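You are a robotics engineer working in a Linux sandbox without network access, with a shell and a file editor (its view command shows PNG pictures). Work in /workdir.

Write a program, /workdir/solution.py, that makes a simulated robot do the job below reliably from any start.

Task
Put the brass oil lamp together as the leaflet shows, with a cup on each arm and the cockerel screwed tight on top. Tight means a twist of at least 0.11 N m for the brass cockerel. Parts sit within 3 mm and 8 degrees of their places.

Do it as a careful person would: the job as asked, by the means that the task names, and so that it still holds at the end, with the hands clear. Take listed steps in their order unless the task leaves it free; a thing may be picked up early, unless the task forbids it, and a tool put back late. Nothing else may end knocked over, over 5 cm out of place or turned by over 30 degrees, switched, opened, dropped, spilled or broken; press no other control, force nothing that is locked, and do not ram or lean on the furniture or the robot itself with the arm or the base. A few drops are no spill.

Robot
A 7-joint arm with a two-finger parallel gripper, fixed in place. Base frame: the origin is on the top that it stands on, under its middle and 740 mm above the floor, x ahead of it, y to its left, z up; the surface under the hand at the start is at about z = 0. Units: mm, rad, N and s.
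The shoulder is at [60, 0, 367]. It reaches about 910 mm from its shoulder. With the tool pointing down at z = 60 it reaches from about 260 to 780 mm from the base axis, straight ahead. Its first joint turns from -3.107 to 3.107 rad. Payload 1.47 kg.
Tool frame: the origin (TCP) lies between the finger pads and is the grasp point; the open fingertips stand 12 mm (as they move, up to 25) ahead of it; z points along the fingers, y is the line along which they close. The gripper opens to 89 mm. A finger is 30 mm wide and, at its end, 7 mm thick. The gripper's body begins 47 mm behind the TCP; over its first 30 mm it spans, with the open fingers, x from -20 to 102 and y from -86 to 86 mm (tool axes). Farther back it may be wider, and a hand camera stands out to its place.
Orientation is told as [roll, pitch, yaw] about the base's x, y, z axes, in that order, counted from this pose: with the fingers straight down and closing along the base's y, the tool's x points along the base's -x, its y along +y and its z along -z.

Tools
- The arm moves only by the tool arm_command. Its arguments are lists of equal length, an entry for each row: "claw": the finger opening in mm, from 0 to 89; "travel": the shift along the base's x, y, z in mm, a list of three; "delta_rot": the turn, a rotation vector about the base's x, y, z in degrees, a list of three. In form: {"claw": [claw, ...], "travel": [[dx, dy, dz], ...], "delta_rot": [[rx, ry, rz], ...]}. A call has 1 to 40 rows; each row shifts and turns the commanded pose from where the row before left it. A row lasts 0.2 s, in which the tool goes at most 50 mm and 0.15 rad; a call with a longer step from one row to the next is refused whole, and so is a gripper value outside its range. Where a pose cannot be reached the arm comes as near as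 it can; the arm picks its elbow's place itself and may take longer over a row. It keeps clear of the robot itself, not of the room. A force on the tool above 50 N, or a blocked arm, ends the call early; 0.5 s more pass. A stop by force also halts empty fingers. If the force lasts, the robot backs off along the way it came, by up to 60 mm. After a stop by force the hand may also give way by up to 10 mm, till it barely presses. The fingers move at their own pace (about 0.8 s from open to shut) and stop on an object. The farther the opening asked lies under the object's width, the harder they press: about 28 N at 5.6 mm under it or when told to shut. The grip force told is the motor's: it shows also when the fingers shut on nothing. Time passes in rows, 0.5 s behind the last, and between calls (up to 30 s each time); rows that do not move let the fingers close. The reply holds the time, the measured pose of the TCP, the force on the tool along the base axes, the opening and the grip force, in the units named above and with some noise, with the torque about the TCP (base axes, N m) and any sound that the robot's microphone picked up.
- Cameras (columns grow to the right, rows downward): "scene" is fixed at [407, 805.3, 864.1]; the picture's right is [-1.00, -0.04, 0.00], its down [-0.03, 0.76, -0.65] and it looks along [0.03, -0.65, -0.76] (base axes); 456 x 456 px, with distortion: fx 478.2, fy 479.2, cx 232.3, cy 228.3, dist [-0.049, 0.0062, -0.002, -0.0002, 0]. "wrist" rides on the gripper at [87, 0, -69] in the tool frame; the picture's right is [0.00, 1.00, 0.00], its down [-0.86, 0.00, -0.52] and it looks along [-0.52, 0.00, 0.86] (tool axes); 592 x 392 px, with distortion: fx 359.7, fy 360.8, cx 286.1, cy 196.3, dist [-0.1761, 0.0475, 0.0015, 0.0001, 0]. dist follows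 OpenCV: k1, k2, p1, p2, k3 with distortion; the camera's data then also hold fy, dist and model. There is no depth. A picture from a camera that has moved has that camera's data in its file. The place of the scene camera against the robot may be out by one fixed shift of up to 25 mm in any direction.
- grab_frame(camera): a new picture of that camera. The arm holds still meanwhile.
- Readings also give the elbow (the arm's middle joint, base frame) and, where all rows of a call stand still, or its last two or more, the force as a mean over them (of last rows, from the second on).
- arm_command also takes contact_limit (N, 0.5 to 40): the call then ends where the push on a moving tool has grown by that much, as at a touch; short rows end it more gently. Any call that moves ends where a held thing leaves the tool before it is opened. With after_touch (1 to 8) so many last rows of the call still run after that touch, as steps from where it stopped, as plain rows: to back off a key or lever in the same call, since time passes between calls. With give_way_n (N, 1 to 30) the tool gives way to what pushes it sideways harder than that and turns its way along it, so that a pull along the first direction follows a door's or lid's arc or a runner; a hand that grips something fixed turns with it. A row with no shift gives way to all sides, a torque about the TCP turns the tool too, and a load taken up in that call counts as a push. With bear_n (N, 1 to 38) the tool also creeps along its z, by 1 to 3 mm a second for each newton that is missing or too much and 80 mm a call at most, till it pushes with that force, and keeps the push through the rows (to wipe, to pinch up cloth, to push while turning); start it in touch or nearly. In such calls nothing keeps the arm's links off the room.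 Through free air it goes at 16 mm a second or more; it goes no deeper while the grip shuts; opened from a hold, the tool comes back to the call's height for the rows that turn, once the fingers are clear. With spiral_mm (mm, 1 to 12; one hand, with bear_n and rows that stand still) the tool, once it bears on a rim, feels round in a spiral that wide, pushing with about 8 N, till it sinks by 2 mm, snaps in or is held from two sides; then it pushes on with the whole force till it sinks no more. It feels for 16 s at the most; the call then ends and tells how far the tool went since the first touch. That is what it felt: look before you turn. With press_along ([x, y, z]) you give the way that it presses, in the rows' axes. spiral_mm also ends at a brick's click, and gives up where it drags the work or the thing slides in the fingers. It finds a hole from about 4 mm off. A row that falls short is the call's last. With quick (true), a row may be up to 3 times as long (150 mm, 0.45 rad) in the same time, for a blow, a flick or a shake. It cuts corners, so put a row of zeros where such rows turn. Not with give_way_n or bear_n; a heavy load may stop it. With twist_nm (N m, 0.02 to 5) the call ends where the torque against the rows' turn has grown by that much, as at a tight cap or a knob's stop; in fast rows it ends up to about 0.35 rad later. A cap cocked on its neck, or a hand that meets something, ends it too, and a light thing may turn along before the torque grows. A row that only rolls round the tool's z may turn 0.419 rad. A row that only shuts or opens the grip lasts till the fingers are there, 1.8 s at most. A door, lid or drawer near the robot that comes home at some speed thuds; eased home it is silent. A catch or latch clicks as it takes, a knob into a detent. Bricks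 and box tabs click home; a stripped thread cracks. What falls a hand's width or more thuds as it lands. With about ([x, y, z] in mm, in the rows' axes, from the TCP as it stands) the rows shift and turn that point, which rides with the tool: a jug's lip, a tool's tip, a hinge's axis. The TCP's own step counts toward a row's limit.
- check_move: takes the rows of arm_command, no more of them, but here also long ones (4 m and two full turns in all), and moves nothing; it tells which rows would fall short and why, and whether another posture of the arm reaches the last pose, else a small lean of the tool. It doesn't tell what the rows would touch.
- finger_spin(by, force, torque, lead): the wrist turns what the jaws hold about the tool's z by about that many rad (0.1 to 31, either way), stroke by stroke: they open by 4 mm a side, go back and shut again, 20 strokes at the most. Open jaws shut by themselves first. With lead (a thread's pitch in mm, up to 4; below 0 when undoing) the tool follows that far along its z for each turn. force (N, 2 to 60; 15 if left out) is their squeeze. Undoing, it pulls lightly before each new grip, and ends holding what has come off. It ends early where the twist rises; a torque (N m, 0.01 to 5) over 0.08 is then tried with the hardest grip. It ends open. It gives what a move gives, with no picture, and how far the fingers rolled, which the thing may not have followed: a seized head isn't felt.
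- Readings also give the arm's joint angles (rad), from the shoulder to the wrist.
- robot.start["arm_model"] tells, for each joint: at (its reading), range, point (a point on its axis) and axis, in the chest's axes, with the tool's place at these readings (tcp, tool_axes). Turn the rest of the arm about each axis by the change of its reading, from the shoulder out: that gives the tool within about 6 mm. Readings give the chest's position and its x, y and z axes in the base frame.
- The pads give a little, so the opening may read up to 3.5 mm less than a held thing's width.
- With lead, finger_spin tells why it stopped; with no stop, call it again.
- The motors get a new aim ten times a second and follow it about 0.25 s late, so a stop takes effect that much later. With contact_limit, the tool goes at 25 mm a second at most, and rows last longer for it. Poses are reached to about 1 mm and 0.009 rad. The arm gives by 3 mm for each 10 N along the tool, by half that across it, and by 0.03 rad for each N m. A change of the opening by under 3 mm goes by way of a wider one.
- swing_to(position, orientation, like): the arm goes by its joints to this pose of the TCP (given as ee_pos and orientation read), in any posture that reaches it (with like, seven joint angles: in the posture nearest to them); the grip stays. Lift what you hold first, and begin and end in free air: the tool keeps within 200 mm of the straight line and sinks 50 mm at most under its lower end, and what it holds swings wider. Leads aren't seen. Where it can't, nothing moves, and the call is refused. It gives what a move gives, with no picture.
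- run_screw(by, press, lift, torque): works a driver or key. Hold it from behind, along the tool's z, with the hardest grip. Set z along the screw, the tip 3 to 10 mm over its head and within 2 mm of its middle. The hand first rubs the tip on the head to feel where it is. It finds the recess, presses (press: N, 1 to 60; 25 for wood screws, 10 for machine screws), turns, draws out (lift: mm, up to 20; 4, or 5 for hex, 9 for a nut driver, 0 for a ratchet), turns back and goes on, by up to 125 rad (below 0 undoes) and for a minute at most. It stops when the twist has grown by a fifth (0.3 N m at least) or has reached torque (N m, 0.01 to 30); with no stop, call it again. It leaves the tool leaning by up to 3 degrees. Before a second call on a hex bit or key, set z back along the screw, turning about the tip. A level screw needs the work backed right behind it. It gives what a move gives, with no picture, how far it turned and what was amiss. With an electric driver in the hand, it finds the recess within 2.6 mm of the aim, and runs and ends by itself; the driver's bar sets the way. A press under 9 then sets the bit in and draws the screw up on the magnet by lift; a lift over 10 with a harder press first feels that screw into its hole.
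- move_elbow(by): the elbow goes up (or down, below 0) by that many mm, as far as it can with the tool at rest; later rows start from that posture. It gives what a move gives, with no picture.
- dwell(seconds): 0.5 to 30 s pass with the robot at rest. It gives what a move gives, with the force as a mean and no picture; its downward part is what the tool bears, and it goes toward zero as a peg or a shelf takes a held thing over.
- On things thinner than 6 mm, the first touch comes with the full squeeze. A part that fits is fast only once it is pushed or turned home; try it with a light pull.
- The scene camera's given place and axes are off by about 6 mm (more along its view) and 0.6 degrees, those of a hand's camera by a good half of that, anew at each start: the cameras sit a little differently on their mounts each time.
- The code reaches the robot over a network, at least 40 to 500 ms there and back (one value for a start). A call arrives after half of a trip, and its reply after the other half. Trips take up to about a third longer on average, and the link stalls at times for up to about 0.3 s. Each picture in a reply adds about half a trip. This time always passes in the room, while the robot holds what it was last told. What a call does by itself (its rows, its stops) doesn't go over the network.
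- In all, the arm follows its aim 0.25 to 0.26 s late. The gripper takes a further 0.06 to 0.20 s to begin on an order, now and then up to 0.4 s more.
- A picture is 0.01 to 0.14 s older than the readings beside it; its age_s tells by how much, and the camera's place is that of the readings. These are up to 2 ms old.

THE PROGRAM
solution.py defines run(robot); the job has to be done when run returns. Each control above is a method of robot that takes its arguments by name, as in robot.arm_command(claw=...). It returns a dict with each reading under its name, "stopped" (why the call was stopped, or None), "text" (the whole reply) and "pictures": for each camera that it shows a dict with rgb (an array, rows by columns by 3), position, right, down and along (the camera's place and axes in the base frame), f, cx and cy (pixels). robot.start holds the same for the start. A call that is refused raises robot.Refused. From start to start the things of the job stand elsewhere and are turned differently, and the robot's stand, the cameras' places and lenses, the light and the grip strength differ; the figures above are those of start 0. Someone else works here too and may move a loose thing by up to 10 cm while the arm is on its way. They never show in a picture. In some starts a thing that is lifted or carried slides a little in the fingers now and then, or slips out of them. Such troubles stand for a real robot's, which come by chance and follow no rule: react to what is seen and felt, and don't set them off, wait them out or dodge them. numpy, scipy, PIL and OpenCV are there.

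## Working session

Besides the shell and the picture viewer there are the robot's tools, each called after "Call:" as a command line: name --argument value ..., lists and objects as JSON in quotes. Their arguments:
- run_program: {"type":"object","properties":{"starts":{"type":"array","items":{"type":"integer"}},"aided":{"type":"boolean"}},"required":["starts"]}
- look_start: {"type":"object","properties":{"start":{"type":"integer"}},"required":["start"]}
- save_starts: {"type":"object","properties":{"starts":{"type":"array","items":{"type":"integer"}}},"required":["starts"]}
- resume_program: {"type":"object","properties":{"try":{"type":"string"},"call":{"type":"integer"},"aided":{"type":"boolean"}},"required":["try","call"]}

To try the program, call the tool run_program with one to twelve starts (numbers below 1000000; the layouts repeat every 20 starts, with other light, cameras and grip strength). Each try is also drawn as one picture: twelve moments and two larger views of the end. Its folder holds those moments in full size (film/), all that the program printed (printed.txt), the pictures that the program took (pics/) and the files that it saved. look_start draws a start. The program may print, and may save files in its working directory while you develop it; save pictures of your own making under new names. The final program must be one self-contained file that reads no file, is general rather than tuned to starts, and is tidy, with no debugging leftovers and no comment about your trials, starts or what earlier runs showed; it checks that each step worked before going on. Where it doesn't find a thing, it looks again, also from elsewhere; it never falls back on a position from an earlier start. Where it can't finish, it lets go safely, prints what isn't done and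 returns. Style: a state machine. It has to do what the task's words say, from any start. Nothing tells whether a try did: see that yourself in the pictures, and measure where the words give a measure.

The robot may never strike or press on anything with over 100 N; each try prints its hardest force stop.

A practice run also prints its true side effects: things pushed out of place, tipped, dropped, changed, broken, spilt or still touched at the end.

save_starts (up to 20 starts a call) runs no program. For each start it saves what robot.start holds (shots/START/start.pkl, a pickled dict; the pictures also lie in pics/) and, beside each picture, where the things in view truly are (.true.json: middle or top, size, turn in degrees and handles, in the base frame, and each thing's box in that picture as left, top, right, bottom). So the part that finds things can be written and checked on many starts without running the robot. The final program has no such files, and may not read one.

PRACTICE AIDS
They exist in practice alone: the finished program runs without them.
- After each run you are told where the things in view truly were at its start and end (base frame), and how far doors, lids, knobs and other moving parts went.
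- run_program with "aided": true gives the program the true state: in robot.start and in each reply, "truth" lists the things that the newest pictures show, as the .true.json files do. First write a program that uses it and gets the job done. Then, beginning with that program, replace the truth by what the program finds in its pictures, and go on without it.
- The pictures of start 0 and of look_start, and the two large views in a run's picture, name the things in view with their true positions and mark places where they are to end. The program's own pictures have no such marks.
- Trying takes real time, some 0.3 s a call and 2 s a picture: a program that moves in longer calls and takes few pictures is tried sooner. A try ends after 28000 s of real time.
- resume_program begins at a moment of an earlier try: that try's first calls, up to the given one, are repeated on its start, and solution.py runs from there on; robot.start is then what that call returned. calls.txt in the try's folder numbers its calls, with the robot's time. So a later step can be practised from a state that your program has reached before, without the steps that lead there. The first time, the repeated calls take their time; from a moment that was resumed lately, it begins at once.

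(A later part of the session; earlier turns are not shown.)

Call:
run_program --starts '[160,161,162,163,164,165,166,167,168,169,170,171]'

```text
start 160: the program ran to its end; ended at 715 s after 379 calls; force stops 0; side effects: none; picture: runs/033_start160/film.png
truly, at the start (base frame, mm): lamp foot middle [400.0, 88.0, 102.0], turned 104.0 degrees; drip pan middle [523.0, 231.0, 11.0], turned 47.0 degrees; tall column middle [601.0, 126.0, 33.0], turned 163.0 degrees; three-armed branch middle [251.0, -61.0, 13.0], turned -41.0 degrees; oil cup middle [697.0, 349.0, 17.0], turned 46.0 degrees; oil cup middle [527.0, 13.0, 17.0], turned -149.0 degrees; oil cup middle [353.0, 331.0, 17.0], turned 155.0 degrees; round bead middle [287.0, -232.0, 18.0], turned -165.0 degrees; brass cockerel middle [282.0, 173.0, 34.0], turned 57.0 degrees; leaflet middle [614.0, -100.0, 133.0], turned -135.0 degrees
truly, at the end (base frame, mm): lamp foot middle [400.0, 89.0, 102.0], turned 104.0 degrees; drip pan middle [400.0, 89.0, 51.0], turned 8.0 degrees; tall column middle [400.0, 89.0, 95.0], turned 128.0 degrees; three-armed branch middle [416.0, 93.0, 141.0], turned -76.0 degrees; oil cup middle [463.0, 105.0, 155.0], turned 126.0 degrees; oil cup middle [356.0, 135.0, 155.0], turned -26.0 degrees; oil cup middle [384.0, 28.0, 155.0], turned -43.0 degrees; round bead middle [400.0, 89.0, 172.0], turned -132.0 degrees; brass cockerel middle [400.0, 88.0, 224.0], turned 69.0 degrees; leaflet middle [614.0, -100.0, 133.0], turned -135.0 degrees
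The cockerel slipped from the fingers.
Looking for the cockerel.
The cup slipped from the fingers.
Looking for the cup.
The lamp is assembled.

start 161: the program ran to its end; ended at 676 s after 341 calls; force stops 0; side effects: none; picture: runs/033_start161/film.png
truly, at the start (base frame, mm): lamp foot middle [324.0, 154.0, 102.0], turned 163.0 degrees; drip pan middle [605.0, 116.0, 11.0], turned -129.0 degrees; tall column middle [523.0, 24.0, 33.0], turned -79.0 degrees; three-armed branch middle [273.0, -241.0, 13.0], turned -28.0 degrees; oil cup middle [434.0, 41.0, 17.0], turned 147.0 degrees; oil cup middle [666.0, 300.0, 17.0], turned -69.0 degrees; oil cup middle [475.0, 211.0, 17.0], turned 100.0 degrees; round bead middle [378.0, -143.0, 18.0], turned -27.0 degrees; brass cockerel middle [418.0, -36.0, 34.0], turned -36.0 degrees; leaflet middle [664.0, -101.0, 133.0], turned -133.0 degrees
truly, at the end (base frame, mm): lamp foot middle [325.0, 155.0, 102.0], turned 163.0 degrees; drip pan middle [326.0, 155.0, 51.0], turned -170.0 degrees; tall column middle [325.0, 154.0, 95.0], turned -87.0 degrees; three-armed branch middle [339.0, 163.0, 141.0], turned -60.0 degrees; oil cup middle [325.0, 90.0, 155.0], turned 131.0 degrees; oil cup middle [382.0, 187.0, 155.0], turned 45.0 degrees; oil cup middle [271.0, 187.0, 155.0], turned -106.0 degrees; round bead middle [326.0, 154.0, 172.0], turned -26.0 degrees; brass cockerel middle [324.0, 155.0, 224.0], turned -21.0 degrees
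The lamp is assembled.

start 162: the program ran to its end; ended at 655 s after 330 calls; force stops 0; side effects: none; picture: runs/033_start162/film.png
truly, at the start (base frame, mm): lamp foot middle [300.0, -131.0, 102.0], turned 17.0 degrees; drip pan middle [451.0, -318.0, 11.0], turned -25.0 degrees; tall column middle [260.0, -308.0, 33.0], turned -121.0 degrees; three-armed branch middle [52.0, -253.0, 13.0], turned 172.0 degrees; oil cup middle [617.0, -290.0, 17.0], turned 24.0 degrees; oil cup middle [470.0, -77.0, 17.0], turned -18.0 degrees; oil cup middle [775.0, -314.0, 17.0], turned -145.0 degrees; round bead middle [328.0, -304.0, 18.0], turned -105.0 degrees; brass cockerel middle [273.0, -386.0, 34.0], turned -97.0 degrees; leaflet middle [300.0, -546.0, 133.0], turned -179.0 degrees
truly, at the end (base frame, mm): lamp foot middle [301.0, -131.0, 102.0], turned 17.0 degrees; drip pan middle [301.0, -131.0, 51.0], turned 38.0 degrees; tall column middle [300.0, -131.0, 95.0], turned -77.0 degrees; three-armed branch middle [287.0, -140.0, 141.0], turned 121.0 degrees; oil cup middle [247.0, -165.0, 155.0], turned 156.0 degrees; oil cup middle [299.0, -67.0, 155.0], turned 110.0 degrees; oil cup middle [357.0, -161.0, 155.0], turned 90.0 degrees; round bead middle [301.0, -132.0, 172.0], turned -62.0 degrees; brass cockerel middle [301.0, -130.0, 224.0], turned -95.0 degrees
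Looking for the cup.
The lamp is assembled.

start 163: the program ran to its end; ended at 824 s after 376 calls; force stops 0; side effects: none; picture: runs/033_start163/film.png
truly, at the start (base frame, mm): lamp foot middle [301.0, -336.0, 102.0], turned -170.0 degrees; drip pan middle [298.0, -143.0, 11.0], turned -135.0 degrees; tall column middle [110.0, -268.0, 33.0], turned -176.0 degrees; three-armed branch middle [331.0, -628.0, 13.0], turned 166.0 degrees; oil cup middle [233.0, -480.0, 17.0], turned 1.0 degrees; oil cup middle [111.0, -147.0, 17.0], turned 79.0 degrees; oil cup middle [215.0, -2.0, 17.0], turned 164.0 degrees; round bead middle [177.0, -556.0, 18.0], turned 158.0 degrees; brass cockerel middle [154.0, -658.0, 34.0], turned -126.0 degrees
truly, at the end (base frame, mm): lamp foot middle [301.0, -337.0, 102.0], turned -170.0 degrees; drip pan middle [301.0, -337.0, 51.0], turned -96.0 degrees; tall column middle [301.0, -336.0, 95.0], turned -175.0 degrees; three-armed branch middle [315.0, -346.0, 141.0], turned -124.0 degrees; oil cup middle [354.0, -373.0, 155.0], turned 88.0 degrees; oil cup middle [244.0, -365.0, 155.0], turned 14.0 degrees; oil cup middle [305.0, -273.0, 155.0], turned -135.0 degrees; round bead middle [301.0, -337.0, 172.0], turned -151.0 degrees; brass cockerel middle [302.0, -336.0, 224.0], turned -130.0 degrees
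The pan has slid in the fingers and is gripped anew.
Looking for the pan.
The lamp is assembled.

start 164: the program ran to its end; ended at 649 s after 330 calls; force stops 0; side effects: none; picture: runs/033_start164/film.png
truly, at the start (base frame, mm): lamp foot middle [445.0, 104.0, 102.0], turned 32.0 degrees; drip pan middle [649.0, 230.0, 11.0], turned 24.0 degrees; tall column middle [322.0, 56.0, 33.0], turned -121.0 degrees; three-armed branch middle [378.0, -91.0, 13.0], turned -168.0 degrees; oil cup middle [430.0, 317.0, 17.0], turned 15.0 degrees; oil cup middle [559.0, 437.0, 17.0], turned 156.0 degrees; oil cup middle [735.0, 375.0, 17.0], turned 6.0 degrees; round bead middle [514.0, -36.0, 18.0], turned 110.0 degrees
truly, at the end (base frame, mm): lamp foot middle [446.0, 105.0, 102.0], turned 32.0 degrees; drip pan middle [446.0, 105.0, 51.0], turned -37.0 degrees; tall column middle [446.0, 105.0, 95.0], turned -96.0 degrees; three-armed branch middle [446.0, 89.0, 141.0], turned -180.0 degrees; oil cup middle [391.0, 137.0, 155.0], turned 157.0 degrees; oil cup middle [447.0, 41.0, 155.0], turned 135.0 degrees; oil cup middle [502.0, 137.0, 155.0], turned 137.0 degrees; round bead middle [446.0, 105.0, 172.0], turned 126.0 degrees; brass cockerel middle [445.0, 106.0, 224.0], turned -84.0 degrees; leaflet middle [721.0, -37.0, 133.0], turned -135.0 degrees
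The lamp is assembled.

start 165: the program ran to its end; ended at 769 s after 379 calls; force stops 0; side effects: none; picture: runs/033_start165/film.png
truly, at the start (base frame, mm): lamp foot middle [390.0, 198.0, 102.0], turned 65.0 degrees; drip pan middle [587.0, 111.0, 11.0], turned -44.0 degrees; tall column middle [455.0, 311.0, 33.0], turned -57.0 degrees; three-armed branch middle [242.0, -170.0, 13.0], turned 117.0 degrees; oil cup middle [502.0, -11.0, 17.0], turned -37.0 degrees; oil cup middle [675.0, 280.0, 17.0], turned 48.0 degrees; oil cup middle [752.0, 355.0, 17.0], turned 125.0 degrees; round bead middle [339.0, 52.0, 18.0], turned -150.0 degrees; brass cockerel middle [367.0, -25.0, 34.0], turned 74.0 degrees
truly, at the end (base frame, mm): lamp foot middle [391.0, 198.0, 102.0], turned 65.0 degrees; drip pan middle [391.0, 197.0, 51.0], turned -44.0 degrees; tall column middle [391.0, 198.0, 95.0], turned -76.0 degrees; three-armed branch middle [399.0, 184.0, 141.0], turned -150.0 degrees; oil cup middle [328.0, 198.0, 155.0], turned -59.0 degrees; oil cup middle [423.0, 142.0, 155.0], turned 120.0 degrees; oil cup middle [424.0, 253.0, 155.0], turned -85.0 degrees; round bead middle [391.0, 198.0, 172.0], turned -173.0 degrees; brass cockerel middle [391.0, 196.0, 224.0], turned 95.0 degrees; leaflet middle [650.0, -120.0, 133.0], turned -133.0 degrees
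The cup has slid in the fingers and is gripped anew.
The lamp is assembled.

start 166: the program ran to its end; ended at 642 s after 326 calls; force stops 0; side effects: none; picture: runs/033_start166/film.png
truly, at the start (base frame, mm): lamp foot middle [444.0, 51.0, 102.0], turned -122.0 degrees; drip pan middle [747.0, 166.0, 11.0], turned -16.0 degrees; tall column middle [536.0, 159.0, 33.0], turned -123.0 degrees; three-armed branch middle [257.0, -98.0, 13.0], turned 113.0 degrees; oil cup middle [776.0, 394.0, 17.0], turned 119.0 degrees; oil cup middle [491.0, 241.0, 17.0], turned -28.0 degrees; oil cup middle [678.0, 374.0, 17.0], turned 52.0 degrees; round bead middle [360.0, 133.0, 18.0], turned -143.0 degrees; brass cockerel middle [146.0, -241.0, 34.0], turned -126.0 degrees; leaflet middle [565.0, -173.0, 133.0], turned -126.0 degrees
truly, at the end (base frame, mm): lamp foot middle [445.0, 51.0, 102.0], turned -122.0 degrees; drip pan middle [445.0, 51.0, 51.0], turned -70.0 degrees; tall column middle [445.0, 52.0, 95.0], turned -141.0 degrees; three-armed branch middle [446.0, 35.0, 141.0], turned 180.0 degrees; oil cup middle [502.0, 84.0, 155.0], turned -23.0 degrees; oil cup middle [391.0, 84.0, 155.0], turned 106.0 degrees; oil cup middle [445.0, -13.0, 155.0], turned 94.0 degrees; round bead middle [446.0, 51.0, 172.0], turned -139.0 degrees; brass cockerel middle [444.0, 53.0, 224.0], turned -69.0 degrees; leaflet middle [565.0, -173.0, 133.0], turned -126.0 degrees
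The lamp is assembled.

start 167: the program ran to its end; ended at 890 s after 387 calls; force stops 0; side effects: none; picture: runs/033_start167/film.png
truly, at the start (base frame, mm): lamp foot middle [409.0, 169.0, 102.0], turned -147.0 degrees; drip pan middle [645.0, 190.0, 11.0], turned -142.0 degrees; tall column middle [530.0, 32.0, 33.0], turned 5.0 degrees; three-armed branch middle [351.0, -106.0, 13.0], turned -130.0 degrees; oil cup middle [538.0, 279.0, 17.0], turned 157.0 degrees; oil cup middle [681.0, 352.0, 17.0], turned -56.0 degrees; oil cup middle [822.0, 342.0, 17.0], turned -126.0 degrees; round bead middle [377.0, 36.0, 18.0], turned -149.0 degrees; brass cockerel middle [291.0, 93.0, 34.0], turned -133.0 degrees
truly, at the end (base frame, mm): lamp foot middle [410.0, 169.0, 102.0], turned -147.0 degrees; drip pan middle [410.0, 170.0, 51.0], turned 169.0 degrees; tall column middle [410.0, 170.0, 95.0], turned 21.0 degrees; three-armed branch middle [418.0, 183.0, 141.0], turned -29.0 degrees; oil cup middle [346.0, 168.0, 155.0], turned -148.0 degrees; oil cup middle [444.0, 114.0, 155.0], turned 15.0 degrees; oil cup middle [442.0, 225.0, 155.0], turned 109.0 degrees; round bead middle [410.0, 170.0, 172.0], turned -141.0 degrees; brass cockerel middle [411.0, 170.0, 224.0], turned -175.0 degrees
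The branch has slid in the fingers and is gripped anew.
The lamp is assembled.

start 168: the program ran to its end; ended at 680 s after 329 calls; force stops 0; side effects: none; picture: runs/033_start168/film.png
truly, at the start (base frame, mm): lamp foot middle [356.0, 201.0, 102.0], turned -121.0 degrees; drip pan middle [596.0, 211.0, 11.0], turned 39.0 degrees; tall column middle [365.0, -94.0, 33.0], turned -87.0 degrees; three-armed branch middle [483.0, 52.0, 13.0], turned 41.0 degrees; oil cup middle [452.0, 383.0, 17.0], turned 111.0 degrees; oil cup middle [743.0, 444.0, 17.0], turned 119.0 degrees; oil cup middle [783.0, 348.0, 17.0], turned 97.0 degrees; round bead middle [320.0, 26.0, 18.0], turned -115.0 degrees; brass cockerel middle [216.0, -212.0, 34.0], turned -114.0 degrees; leaflet middle [692.0, -87.0, 133.0], turned -134.0 degrees
truly, at the end (base frame, mm): lamp foot middle [357.0, 202.0, 102.0], turned -121.0 degrees; drip pan middle [357.0, 202.0, 51.0], turned 87.0 degrees; tall column middle [356.0, 202.0, 95.0], turned -57.0 degrees; three-armed branch middle [343.0, 210.0, 141.0], turned 59.0 degrees; oil cup middle [357.0, 139.0, 155.0], turned -63.0 degrees; oil cup middle [413.0, 234.0, 155.0], turned -20.0 degrees; oil cup middle [302.0, 235.0, 155.0], turned 33.0 degrees; round bead middle [356.0, 203.0, 172.0], turned -135.0 degrees; brass cockerel middle [356.0, 203.0, 224.0], turned -81.0 degrees; leaflet middle [692.0, -87.0, 133.0], turned -134.0 degrees
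The lamp is assembled.

start 169: the program ran to its end; ended at 750 s after 360 calls; force stops 0; side effects: none; picture: runs/033_start169/film.png
truly, at the start (base frame, mm): lamp foot middle [276.0, 365.0, 102.0], turned -90.0 degrees; drip pan middle [339.0, 599.0, 11.0], turned 10.0 degrees; tall column middle [392.0, 241.0, 33.0], turned -65.0 degrees; three-armed branch middle [92.0, 382.0, 13.0], turned -83.0 degrees; oil cup middle [389.0, 323.0, 17.0], turned -13.0 degrees; oil cup middle [213.0, 545.0, 17.0], turned 50.0 degrees; oil cup middle [161.0, 712.0, 17.0], turned -147.0 degrees; round bead middle [88.0, 512.0, 18.0], turned -143.0 degrees; brass cockerel middle [49.0, 240.0, 34.0], turned -39.0 degrees
truly, at the end (base frame, mm): lamp foot middle [276.0, 366.0, 102.0], turned -90.0 degrees; drip pan middle [276.0, 366.0, 51.0], turned -45.0 degrees; tall column middle [276.0, 366.0, 95.0], turned -40.0 degrees; three-armed branch middle [292.0, 366.0, 141.0], turned -89.0 degrees; oil cup middle [245.0, 309.0, 155.0], turned -47.0 degrees; oil cup middle [340.0, 368.0, 155.0], turned -63.0 degrees; oil cup middle [242.0, 421.0, 155.0], turned 120.0 degrees; round bead middle [276.0, 365.0, 172.0], turned -160.0 degrees; brass cockerel middle [278.0, 366.0, 224.0], turned 173.0 degrees; leaflet middle [551.0, 396.0, 133.0], turned -90.0 degrees
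Looking for the cockerel.
The lamp is assembled.

start 170: the program ran to its end; ended at 679 s after 332 calls; force stops 0; side effects: none; picture: runs/033_start170/film.png
truly, at the start (base frame, mm): lamp foot middle [284.0, 50.0, 102.0], turned -101.0 degrees; drip pan middle [640.0, 173.0, 11.0], turned 114.0 degrees; tall column middle [399.0, -23.0, 33.0], turned 2.0 degrees; three-armed branch middle [290.0, -250.0, 13.0], turned -72.0 degrees; oil cup middle [743.0, 426.0, 17.0], turned -146.0 degrees; oil cup middle [600.0, 341.0, 17.0], turned 18.0 degrees; oil cup middle [442.0, 214.0, 17.0], turned 55.0 degrees; round bead middle [462.0, -4.0, 18.0], turned 134.0 degrees; brass cockerel middle [159.0, -198.0, 34.0], turned -161.0 degrees
truly, at the end (base frame, mm): lamp foot middle [285.0, 51.0, 102.0], turned -101.0 degrees; drip pan middle [285.0, 51.0, 51.0], turned 58.0 degrees; tall column middle [285.0, 51.0, 95.0], turned -29.0 degrees; three-armed branch middle [301.0, 55.0, 141.0], turned -76.0 degrees; oil cup middle [348.0, 66.0, 155.0], turned -10.0 degrees; oil cup middle [267.0, -10.0, 155.0], turned -137.0 degrees; oil cup middle [241.0, 98.0, 155.0], turned -164.0 degrees; round bead middle [285.0, 51.0, 172.0], turned 85.0 degrees; brass cockerel middle [286.0, 50.0, 224.0], turned 158.0 degrees
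The lamp is assembled.

start 171: the program ran to its end; ended at 897 s after 451 calls; force stops 0; side effects: none; picture: runs/033_start171/film.png
truly, at the start (base frame, mm): lamp foot middle [311.0, 190.0, 102.0], turned 157.0 degrees; drip pan middle [634.0, 208.0, 11.0], turned -132.0 degrees; tall column middle [457.0, -66.0, 33.0], turned 140.0 degrees; three-armed branch middle [476.0, 87.0, 13.0], turned 104.0 degrees; oil cup middle [440.0, 270.0, 17.0], turned -105.0 degrees; oil cup middle [803.0, 291.0, 17.0], turned 17.0 degrees; oil cup middle [620.0, 408.0, 17.0], turned -37.0 degrees; round bead middle [440.0, -206.0, 18.0], turned -32.0 degrees; brass cockerel middle [264.0, -111.0, 34.0], turned -166.0 degrees; leaflet middle [737.0, -2.0, 133.0], turned -138.0 degrees
truly, at the end (base frame, mm): lamp foot middle [310.0, 191.0, 102.0], turned 157.0 degrees; drip pan middle [310.0, 191.0, 51.0], turned -180.0 degrees; tall column middle [311.0, 191.0, 95.0], turned 140.0 degrees; three-armed branch middle [297.0, 199.0, 141.0], turned 60.0 degrees; oil cup middle [310.0, 127.0, 155.0], turned 109.0 degrees; oil cup middle [255.0, 223.0, 155.0], turned -31.0 degrees; oil cup middle [365.0, 222.0, 155.0], turned -138.0 degrees; round bead middle [310.0, 191.0, 172.0], turned 54.0 degrees; brass cockerel middle [309.0, 190.0, 224.0], turned 35.0 degrees; leaflet middle [737.0, -2.0, 133.0], turned -138.0 degrees
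The cockerel slipped from the fingers.
Looking for the cockerel.
Looking for the cockerel.
Looking for the cockerel.
The cup slipped from the fingers.
Looking for the cup.
The cup slipped from the fingers.
Looking for the cup.
The lamp is assembled.
```

View /workdir/runs/033_start171/film.png

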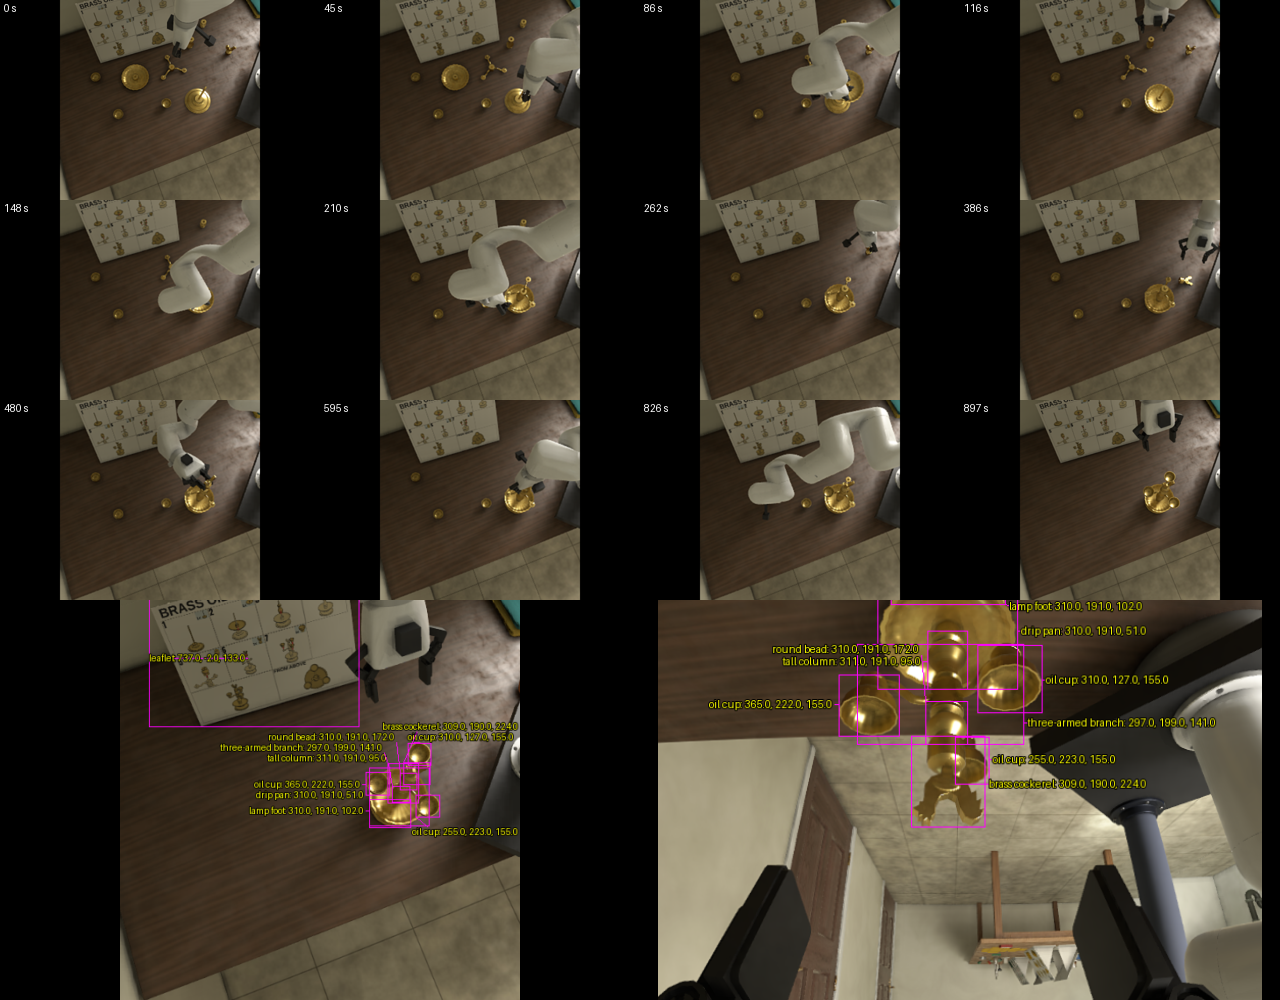

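```bash
cd /workdir && ls runs/033_start171 && head -5 runs/033_start171/calls.txt | cut -c1-250 && grep -n -i "twist\|torque" runs/033_start171/calls.txt | cut -c1-250 | head; cmp solution.py dev/final_033.py && echo same
```

```text
calls.txt
film
film.png
pics
printed.txt
solution.py
1 2.0 s arm_command
2 8.5 s swing_to
3 8.6 s grab_frame
4 10.7 s swing_to
5 10.8 s grab_frame
same
```

Call:
run_program --starts '[172,173,174,175,176,177,178,179,181,182,186,198]'

```text
start 172: the program ran to its end; ended at 682 s after 349 calls; force stops 0; side effects: none; picture: runs/034_start172/film.png
truly, at the start (base frame, mm): lamp foot middle [509.0, 80.0, 102.0], turned 125.0 degrees; drip pan middle [504.0, 462.0, 11.0], turned 147.0 degrees; tall column middle [376.0, -108.0, 33.0], turned 53.0 degrees; three-armed branch middle [269.0, 102.0, 13.0], turned 87.0 degrees; oil cup middle [448.0, 236.0, 17.0], turned -62.0 degrees; oil cup middle [543.0, 297.0, 17.0], turned 74.0 degrees; oil cup middle [591.0, 192.0, 17.0], turned 26.0 degrees; round bead middle [320.0, -61.0, 18.0], turned -168.0 degrees; brass cockerel middle [229.0, -147.0, 34.0], turned 71.0 degrees; leaflet middle [524.0, -205.0, 133.0], turned -129.0 degrees
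truly, at the end (base frame, mm): lamp foot middle [465.0, 144.0, 102.0], turned 120.0 degrees; drip pan middle [466.0, 144.0, 51.0], turned 76.0 degrees; tall column middle [466.0, 144.0, 95.0], turned 119.0 degrees; three-armed branch middle [450.0, 140.0, 141.0], turned 105.0 degrees; oil cup middle [404.0, 127.0, 155.0], turned -30.0 degrees; oil cup middle [483.0, 206.0, 155.0], turned 52.0 degrees; oil cup middle [511.0, 98.0, 155.0], turned 36.0 degrees; round bead middle [466.0, 144.0, 172.0], turned -70.0 degrees; brass cockerel middle [465.0, 143.0, 224.0], turned 65.0 degrees
Looking for the foot.
The lamp is assembled.

start 173: the program ran to its end; ended at 807 s after 342 calls; force stops 0; side effects: none; picture: runs/034_start173/film.png
truly, at the start (base frame, mm): lamp foot middle [515.0, 59.0, 102.0], turned 117.0 degrees; drip pan middle [685.0, 273.0, 11.0], turned -89.0 degrees; tall column middle [303.0, 144.0, 33.0], turned -67.0 degrees; three-armed branch middle [285.0, -31.0, 13.0], turned -136.0 degrees; oil cup middle [507.0, 386.0, 17.0], turned 78.0 degrees; oil cup middle [444.0, 189.0, 17.0], turned 128.0 degrees; oil cup middle [735.0, 438.0, 17.0], turned -140.0 degrees; round bead middle [361.0, 105.0, 18.0], turned -38.0 degrees; brass cockerel middle [420.0, -112.0, 34.0], turned 39.0 degrees; leaflet middle [676.0, -100.0, 133.0], turned -134.0 degrees
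truly, at the end (base frame, mm): lamp foot middle [516.0, 59.0, 102.0], turned 117.0 degrees; drip pan middle [517.0, 59.0, 51.0], turned -52.0 degrees; tall column middle [516.0, 59.0, 95.0], turned -74.0 degrees; three-armed branch middle [524.0, 73.0, 141.0], turned -30.0 degrees; oil cup middle [549.0, 115.0, 155.0], turned 32.0 degrees; oil cup middle [452.0, 60.0, 155.0], turned -84.0 degrees; oil cup middle [549.0, 4.0, 155.0], turned -79.0 degrees; round bead middle [516.0, 59.0, 172.0], turned -85.0 degrees; brass cockerel middle [515.0, 58.0, 224.0], turned 39.0 degrees; leaflet middle [676.0, -100.0, 133.0], turned -134.0 degrees
The lamp is assembled.

start 174: the program ran to its end; ended at 636 s after 321 calls; force stops 0; side effects: none; picture: runs/034_start174/film.png
truly, at the start (base frame, mm): lamp foot middle [318.0, 202.0, 102.0], turned -11.0 degrees; drip pan middle [636.0, 239.0, 11.0], turned -131.0 degrees; tall column middle [488.0, 77.0, 33.0], turned -150.0 degrees; three-armed branch middle [235.0, -33.0, 13.0], turned -129.0 degrees; oil cup middle [514.0, 300.0, 17.0], turned 88.0 degrees; oil cup middle [525.0, 155.0, 17.0], turned 105.0 degrees; oil cup middle [672.0, 443.0, 17.0], turned -65.0 degrees; round bead middle [391.0, 14.0, 18.0], turned 96.0 degrees; brass cockerel middle [339.0, -125.0, 34.0], turned 118.0 degrees; leaflet middle [674.0, -54.0, 133.0], turned -136.0 degrees
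truly, at the end (base frame, mm): lamp foot middle [317.0, 202.0, 102.0], turned -11.0 degrees; drip pan middle [316.0, 202.0, 51.0], turned -71.0 degrees; tall column middle [317.0, 202.0, 95.0], turned -102.0 degrees; three-armed branch middle [322.0, 187.0, 141.0], turned -162.0 degrees; oil cup middle [337.0, 141.0, 155.0], turned -68.0 degrees; oil cup middle [255.0, 215.0, 155.0], turned -85.0 degrees; oil cup middle [359.0, 250.0, 155.0], turned 177.0 degrees; round bead middle [316.0, 202.0, 172.0], turned 125.0 degrees; brass cockerel middle [318.0, 201.0, 224.0], turned 143.0 degrees; leaflet middle [674.0, -54.0, 133.0], turned -136.0 degrees
The lamp is assembled.

start 175: the program ran to its end; ended at 858 s after 368 calls; force stops 0; side effects: none; picture: runs/034_start175/film.png
truly, at the start (base frame, mm): lamp foot middle [521.0, 31.0, 102.0], turned -56.0 degrees; drip pan middle [608.0, 163.0, 11.0], turned -135.0 degrees; tall column middle [344.0, 96.0, 33.0], turned -154.0 degrees; three-armed branch middle [327.0, -136.0, 13.0], turned 1.0 degrees; oil cup middle [842.0, 213.0, 17.0], turned 71.0 degrees; oil cup middle [425.0, 111.0, 17.0], turned -145.0 degrees; oil cup middle [661.0, 292.0, 17.0], turned 14.0 degrees; round bead middle [429.0, -58.0, 18.0], turned -138.0 degrees; brass cockerel middle [249.0, -2.0, 34.0], turned 134.0 degrees; leaflet middle [662.0, -120.0, 133.0], turned -135.0 degrees
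truly, at the end (base frame, mm): lamp foot middle [453.0, 22.0, 102.0], turned -54.0 degrees; drip pan middle [453.0, 22.0, 51.0], turned -175.0 degrees; tall column middle [453.0, 22.0, 95.0], turned -149.0 degrees; three-armed branch middle [454.0, 38.0, 141.0], turned -1.0 degrees; oil cup middle [508.0, -10.0, 155.0], turned -113.0 degrees; oil cup middle [398.0, -10.0, 155.0], turned 26.0 degrees; oil cup middle [454.0, 86.0, 155.0], turned 134.0 degrees; round bead middle [454.0, 22.0, 172.0], turned -117.0 degrees; brass cockerel middle [452.0, 21.0, 224.0], turned 50.0 degrees
Looking for the foot.
The lamp is assembled.

start 176: the program ran to its end; ended at 615 s after 336 calls; force stops 0; side effects: none; picture: runs/034_start176/film.png
truly, at the start (base frame, mm): lamp foot middle [247.0, -331.0, 102.0], turned 149.0 degrees; drip pan middle [230.0, -133.0, 11.0], turned 6.0 degrees; tall column middle [52.0, -361.0, 33.0], turned 41.0 degrees; three-armed branch middle [300.0, -588.0, 13.0], turned 3.0 degrees; oil cup middle [367.0, -48.0, 17.0], turned -166.0 degrees; oil cup middle [-14.0, -164.0, 17.0], turned -22.0 degrees; oil cup middle [308.0, 132.0, 17.0], turned -141.0 degrees; round bead middle [123.0, -285.0, 18.0], turned 89.0 degrees; brass cockerel middle [165.0, -480.0, 34.0], turned 1.0 degrees; leaflet middle [495.0, -333.0, 133.0], turned -90.0 degrees
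truly, at the end (base frame, mm): lamp foot middle [247.0, -331.0, 102.0], turned 149.0 degrees; drip pan middle [248.0, -331.0, 51.0], turned 31.0 degrees; tall column middle [248.0, -331.0, 95.0], turned 86.0 degrees; three-armed branch middle [232.0, -326.0, 141.0], turned 75.0 degrees; oil cup middle [264.0, -393.0, 155.0], turned 99.0 degrees; oil cup middle [186.0, -314.0, 155.0], turned -91.0 degrees; oil cup middle [294.0, -285.0, 155.0], turned -100.0 degrees; round bead middle [248.0, -331.0, 172.0], turned 88.0 degrees; brass cockerel middle [246.0, -330.0, 224.0], turned -14.0 degrees; leaflet middle [495.0, -333.0, 133.0], turned -90.0 degrees
The lamp is assembled.

start 177: the program ran to its end; ended at 806 s after 418 calls; force stops 0; side effects: none; picture: runs/034_start177/film.png
truly, at the start (base frame, mm): lamp foot middle [489.0, 30.0, 102.0], turned 51.0 degrees; drip pan middle [477.0, 272.0, 11.0], turned 137.0 degrees; tall column middle [587.0, 194.0, 33.0], turned 95.0 degrees; three-armed branch middle [308.0, -106.0, 13.0], turned 27.0 degrees; oil cup middle [309.0, 166.0, 17.0], turned 151.0 degrees; oil cup middle [449.0, 428.0, 17.0], turned -155.0 degrees; oil cup middle [723.0, 185.0, 17.0], turned -145.0 degrees; round bead middle [214.0, -6.0, 18.0], turned 90.0 degrees; brass cockerel middle [186.0, -188.0, 34.0], turned -103.0 degrees; leaflet middle [607.0, -118.0, 133.0], turned -137.0 degrees
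truly, at the end (base frame, mm): lamp foot middle [490.0, 30.0, 102.0], turned 51.0 degrees; drip pan middle [490.0, 29.0, 51.0], turned 113.0 degrees; tall column middle [490.0, 30.0, 95.0], turned 74.0 degrees; three-armed branch middle [474.0, 30.0, 141.0], turned 88.0 degrees; oil cup middle [426.0, 31.0, 155.0], turned 92.0 degrees; oil cup middle [524.0, 83.0, 155.0], turned 156.0 degrees; oil cup middle [520.0, -27.0, 155.0], turned -103.0 degrees; round bead middle [490.0, 29.0, 172.0], turned 10.0 degrees; brass cockerel middle [490.0, 31.0, 224.0], turned -118.0 degrees; leaflet middle [607.0, -118.0, 133.0], turned -137.0 degrees
Looking for the column.
The cup slipped from the fingers.
Looking for the cup.
Looking for the cup.
The lamp is assembled.

start 178: the program ran to its end; ended at 733 s after 370 calls; force stops 0; side effects: none; picture: runs/034_start178/film.png
truly, at the start (base frame, mm): lamp foot middle [591.0, -188.0, 102.0], turned 12.0 degrees; drip pan middle [332.0, -246.0, 11.0], turned 107.0 degrees; tall column middle [220.0, -385.0, 33.0], turned -66.0 degrees; three-armed branch middle [139.0, -264.0, 13.0], turned -10.0 degrees; oil cup middle [847.0, -277.0, 17.0], turned 101.0 degrees; oil cup middle [731.0, -311.0, 17.0], turned 167.0 degrees; oil cup middle [735.0, -191.0, 17.0], turned -144.0 degrees; round bead middle [435.0, -79.0, 18.0], turned 108.0 degrees; brass cockerel middle [311.0, -19.0, 34.0], turned 79.0 degrees
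truly, at the end (base frame, mm): lamp foot middle [591.0, -188.0, 102.0], turned 12.0 degrees; drip pan middle [592.0, -188.0, 51.0], turned -177.0 degrees; tall column middle [591.0, -188.0, 95.0], turned -43.0 degrees; three-armed branch middle [603.0, -176.0, 141.0], turned -45.0 degrees; oil cup middle [530.0, -172.0, 155.0], turned -72.0 degrees; oil cup middle [609.0, -249.0, 155.0], turned -117.0 degrees; oil cup middle [638.0, -143.0, 155.0], turned 175.0 degrees; round bead middle [592.0, -188.0, 172.0], turned 166.0 degrees; brass cockerel middle [591.0, -189.0, 224.0], turned 99.0 degrees; leaflet middle [496.0, -480.0, 133.0], turned 172.0 degrees
The lamp is assembled.

start 179: the program ran to its end; ended at 737 s after 369 calls; force stops 0; side effects: none; picture: runs/034_start179/film.png
truly, at the start (base frame, mm): lamp foot middle [448.0, 291.0, 102.0], turned 169.0 degrees; drip pan middle [185.0, 336.0, 11.0], turned 4.0 degrees; tall column middle [506.0, 181.0, 33.0], turned 165.0 degrees; three-armed branch middle [639.0, 259.0, 13.0], turned 9.0 degrees; oil cup middle [302.0, 123.0, 17.0], turned 22.0 degrees; oil cup middle [-51.0, 291.0, 17.0], turned -126.0 degrees; oil cup middle [26.0, 307.0, 17.0], turned 93.0 degrees; round bead middle [201.0, 117.0, 18.0], turned 96.0 degrees; brass cockerel middle [638.0, 125.0, 34.0], turned 27.0 degrees; leaflet middle [391.0, 528.0, 133.0], turned 2.0 degrees
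truly, at the end (base frame, mm): lamp foot middle [448.0, 291.0, 102.0], turned 169.0 degrees; drip pan middle [448.0, 292.0, 51.0], turned -2.0 degrees; tall column middle [448.0, 291.0, 95.0], turned 172.0 degrees; three-armed branch middle [445.0, 307.0, 141.0], turned 15.0 degrees; oil cup middle [510.0, 275.0, 155.0], turned 2.0 degrees; oil cup middle [404.0, 247.0, 155.0], turned 73.0 degrees; oil cup middle [433.0, 354.0, 155.0], turned 136.0 degrees; round bead middle [448.0, 291.0, 172.0], turned -158.0 degrees; brass cockerel middle [447.0, 290.0, 224.0], turned 35.0 degrees; leaflet middle [391.0, 528.0, 133.0], turned 2.0 degrees
The cup slipped from the fingers.
Looking for the cup.
The lamp is assembled.

start 181: the program ran to its end; ended at 913 s after 431 calls; force stops 0; side effects: none; picture: runs/034_start181/film.png
truly, at the start (base frame, mm): lamp foot middle [324.0, 154.0, 102.0], turned 163.0 degrees; drip pan middle [605.0, 116.0, 11.0], turned -129.0 degrees; tall column middle [523.0, 24.0, 33.0], turned -79.0 degrees; three-armed branch middle [273.0, -241.0, 13.0], turned -28.0 degrees; oil cup middle [434.0, 41.0, 17.0], turned 147.0 degrees; oil cup middle [666.0, 300.0, 17.0], turned -69.0 degrees; oil cup middle [475.0, 211.0, 17.0], turned 100.0 degrees; round bead middle [378.0, -143.0, 18.0], turned -27.0 degrees; brass cockerel middle [418.0, -36.0, 34.0], turned -36.0 degrees; leaflet middle [664.0, -101.0, 133.0], turned -133.0 degrees
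truly, at the end (base frame, mm): lamp foot middle [324.0, 154.0, 102.0], turned 163.0 degrees; drip pan middle [325.0, 154.0, 51.0], turned -148.0 degrees; tall column middle [325.0, 154.0, 95.0], turned 32.0 degrees; three-armed branch middle [339.0, 161.0, 141.0], turned -63.0 degrees; oil cup middle [321.0, 91.0, 155.0], turned 133.0 degrees; oil cup middle [383.0, 183.0, 155.0], turned 58.0 degrees; oil cup middle [272.0, 190.0, 155.0], turned -101.0 degrees; round bead middle [324.0, 154.0, 172.0], turned 32.0 degrees; brass cockerel middle [323.0, 155.0, 224.0], turned -25.0 degrees
The column slipped from the fingers.
Looking for the column.
Looking for the column.
The branch slipped from the fingers.
Looking for the branch.
The lamp is assembled.

start 182: the program ran to its end; ended at 705 s after 377 calls; force stops 0; side effects: none; picture: runs/034_start182/film.png
truly, at the start (base frame, mm): lamp foot middle [300.0, -131.0, 102.0], turned 17.0 degrees; drip pan middle [451.0, -318.0, 11.0], turned -25.0 degrees; tall column middle [260.0, -308.0, 33.0], turned -121.0 degrees; three-armed branch middle [52.0, -253.0, 13.0], turned 172.0 degrees; oil cup middle [617.0, -290.0, 17.0], turned 24.0 degrees; oil cup middle [470.0, -77.0, 17.0], turned -18.0 degrees; oil cup middle [775.0, -314.0, 17.0], turned -145.0 degrees; round bead middle [328.0, -304.0, 18.0], turned -105.0 degrees; brass cockerel middle [273.0, -386.0, 34.0], turned -97.0 degrees; leaflet middle [300.0, -546.0, 133.0], turned -179.0 degrees
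truly, at the end (base frame, mm): lamp foot middle [300.0, -132.0, 102.0], turned 18.0 degrees; drip pan middle [300.0, -132.0, 51.0], turned 25.0 degrees; tall column middle [300.0, -132.0, 95.0], turned -88.0 degrees; three-armed branch middle [287.0, -140.0, 141.0], turned 123.0 degrees; oil cup middle [246.0, -167.0, 155.0], turned -105.0 degrees; oil cup middle [298.0, -68.0, 155.0], turned 105.0 degrees; oil cup middle [357.0, -161.0, 155.0], turned -20.0 degrees; round bead middle [300.0, -132.0, 172.0], turned -93.0 degrees; brass cockerel middle [300.0, -130.0, 224.0], turned -84.0 degrees; leaflet middle [300.0, -546.0, 133.0], turned -179.0 degrees
The cockerel slipped from the fingers.
Looking for the cockerel.
The cockerel has slid in the fingers and is gripped anew.
The lamp is assembled.

start 186: the program ran to its end; ended at 643 s after 332 calls; force stops 0; side effects: none; picture: runs/034_start186/film.png
truly, at the start (base frame, mm): lamp foot middle [444.0, 51.0, 102.0], turned -122.0 degrees; drip pan middle [747.0, 166.0, 11.0], turned -16.0 degrees; tall column middle [536.0, 159.0, 33.0], turned -123.0 degrees; three-armed branch middle [257.0, -98.0, 13.0], turned 113.0 degrees; oil cup middle [776.0, 394.0, 17.0], turned 119.0 degrees; oil cup middle [491.0, 241.0, 17.0], turned -28.0 degrees; oil cup middle [678.0, 374.0, 17.0], turned 52.0 degrees; round bead middle [360.0, 133.0, 18.0], turned -143.0 degrees; brass cockerel middle [146.0, -241.0, 34.0], turned -126.0 degrees
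truly, at the end (base frame, mm): lamp foot middle [444.0, 51.0, 102.0], turned -122.0 degrees; drip pan middle [444.0, 51.0, 51.0], turned -114.0 degrees; tall column middle [444.0, 51.0, 95.0], turned -157.0 degrees; three-armed branch middle [433.0, 40.0, 141.0], turned 136.0 degrees; oil cup middle [506.0, 36.0, 155.0], turned -70.0 degrees; oil cup middle [400.0, 6.0, 155.0], turned 141.0 degrees; oil cup middle [428.0, 113.0, 155.0], turned -144.0 degrees; round bead middle [445.0, 52.0, 172.0], turned -143.0 degrees; brass cockerel middle [444.0, 52.0, 224.0], turned -67.0 degrees; leaflet middle [565.0, -173.0, 133.0], turned -126.0 degrees
Looking for the branch.
The lamp is assembled.

start 198: the program ran to its end; ended at 801 s after 394 calls; force stops 0; side effects: none; picture: runs/034_start198/film.png
truly, at the start (base frame, mm): lamp foot middle [591.0, -188.0, 102.0], turned 12.0 degrees; drip pan middle [332.0, -246.0, 11.0], turned 107.0 degrees; tall column middle [220.0, -385.0, 33.0], turned -66.0 degrees; three-armed branch middle [139.0, -264.0, 13.0], turned -10.0 degrees; oil cup middle [847.0, -277.0, 17.0], turned 101.0 degrees; oil cup middle [731.0, -311.0, 17.0], turned 167.0 degrees; oil cup middle [735.0, -191.0, 17.0], turned -144.0 degrees; round bead middle [435.0, -79.0, 18.0], turned 108.0 degrees; brass cockerel middle [311.0, -19.0, 34.0], turned 79.0 degrees; leaflet middle [496.0, -480.0, 133.0], turned 172.0 degrees
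truly, at the end (base frame, mm): lamp foot middle [591.0, -188.0, 102.0], turned 12.0 degrees; drip pan middle [590.0, -187.0, 51.0], turned 51.0 degrees; tall column middle [591.0, -188.0, 95.0], turned -43.0 degrees; three-armed branch middle [602.0, -177.0, 141.0], turned -45.0 degrees; oil cup middle [529.0, -172.0, 155.0], turned 144.0 degrees; oil cup middle [608.0, -249.0, 155.0], turned -129.0 degrees; oil cup middle [636.0, -142.0, 155.0], turned -173.0 degrees; round bead middle [591.0, -188.0, 172.0], turned 173.0 degrees; brass cockerel middle [591.0, -189.0, 224.0], turned 96.0 degrees
SCREW: the fingers did not close on the cockerel's nut
Looking for the cup.
The lamp is assembled.
```

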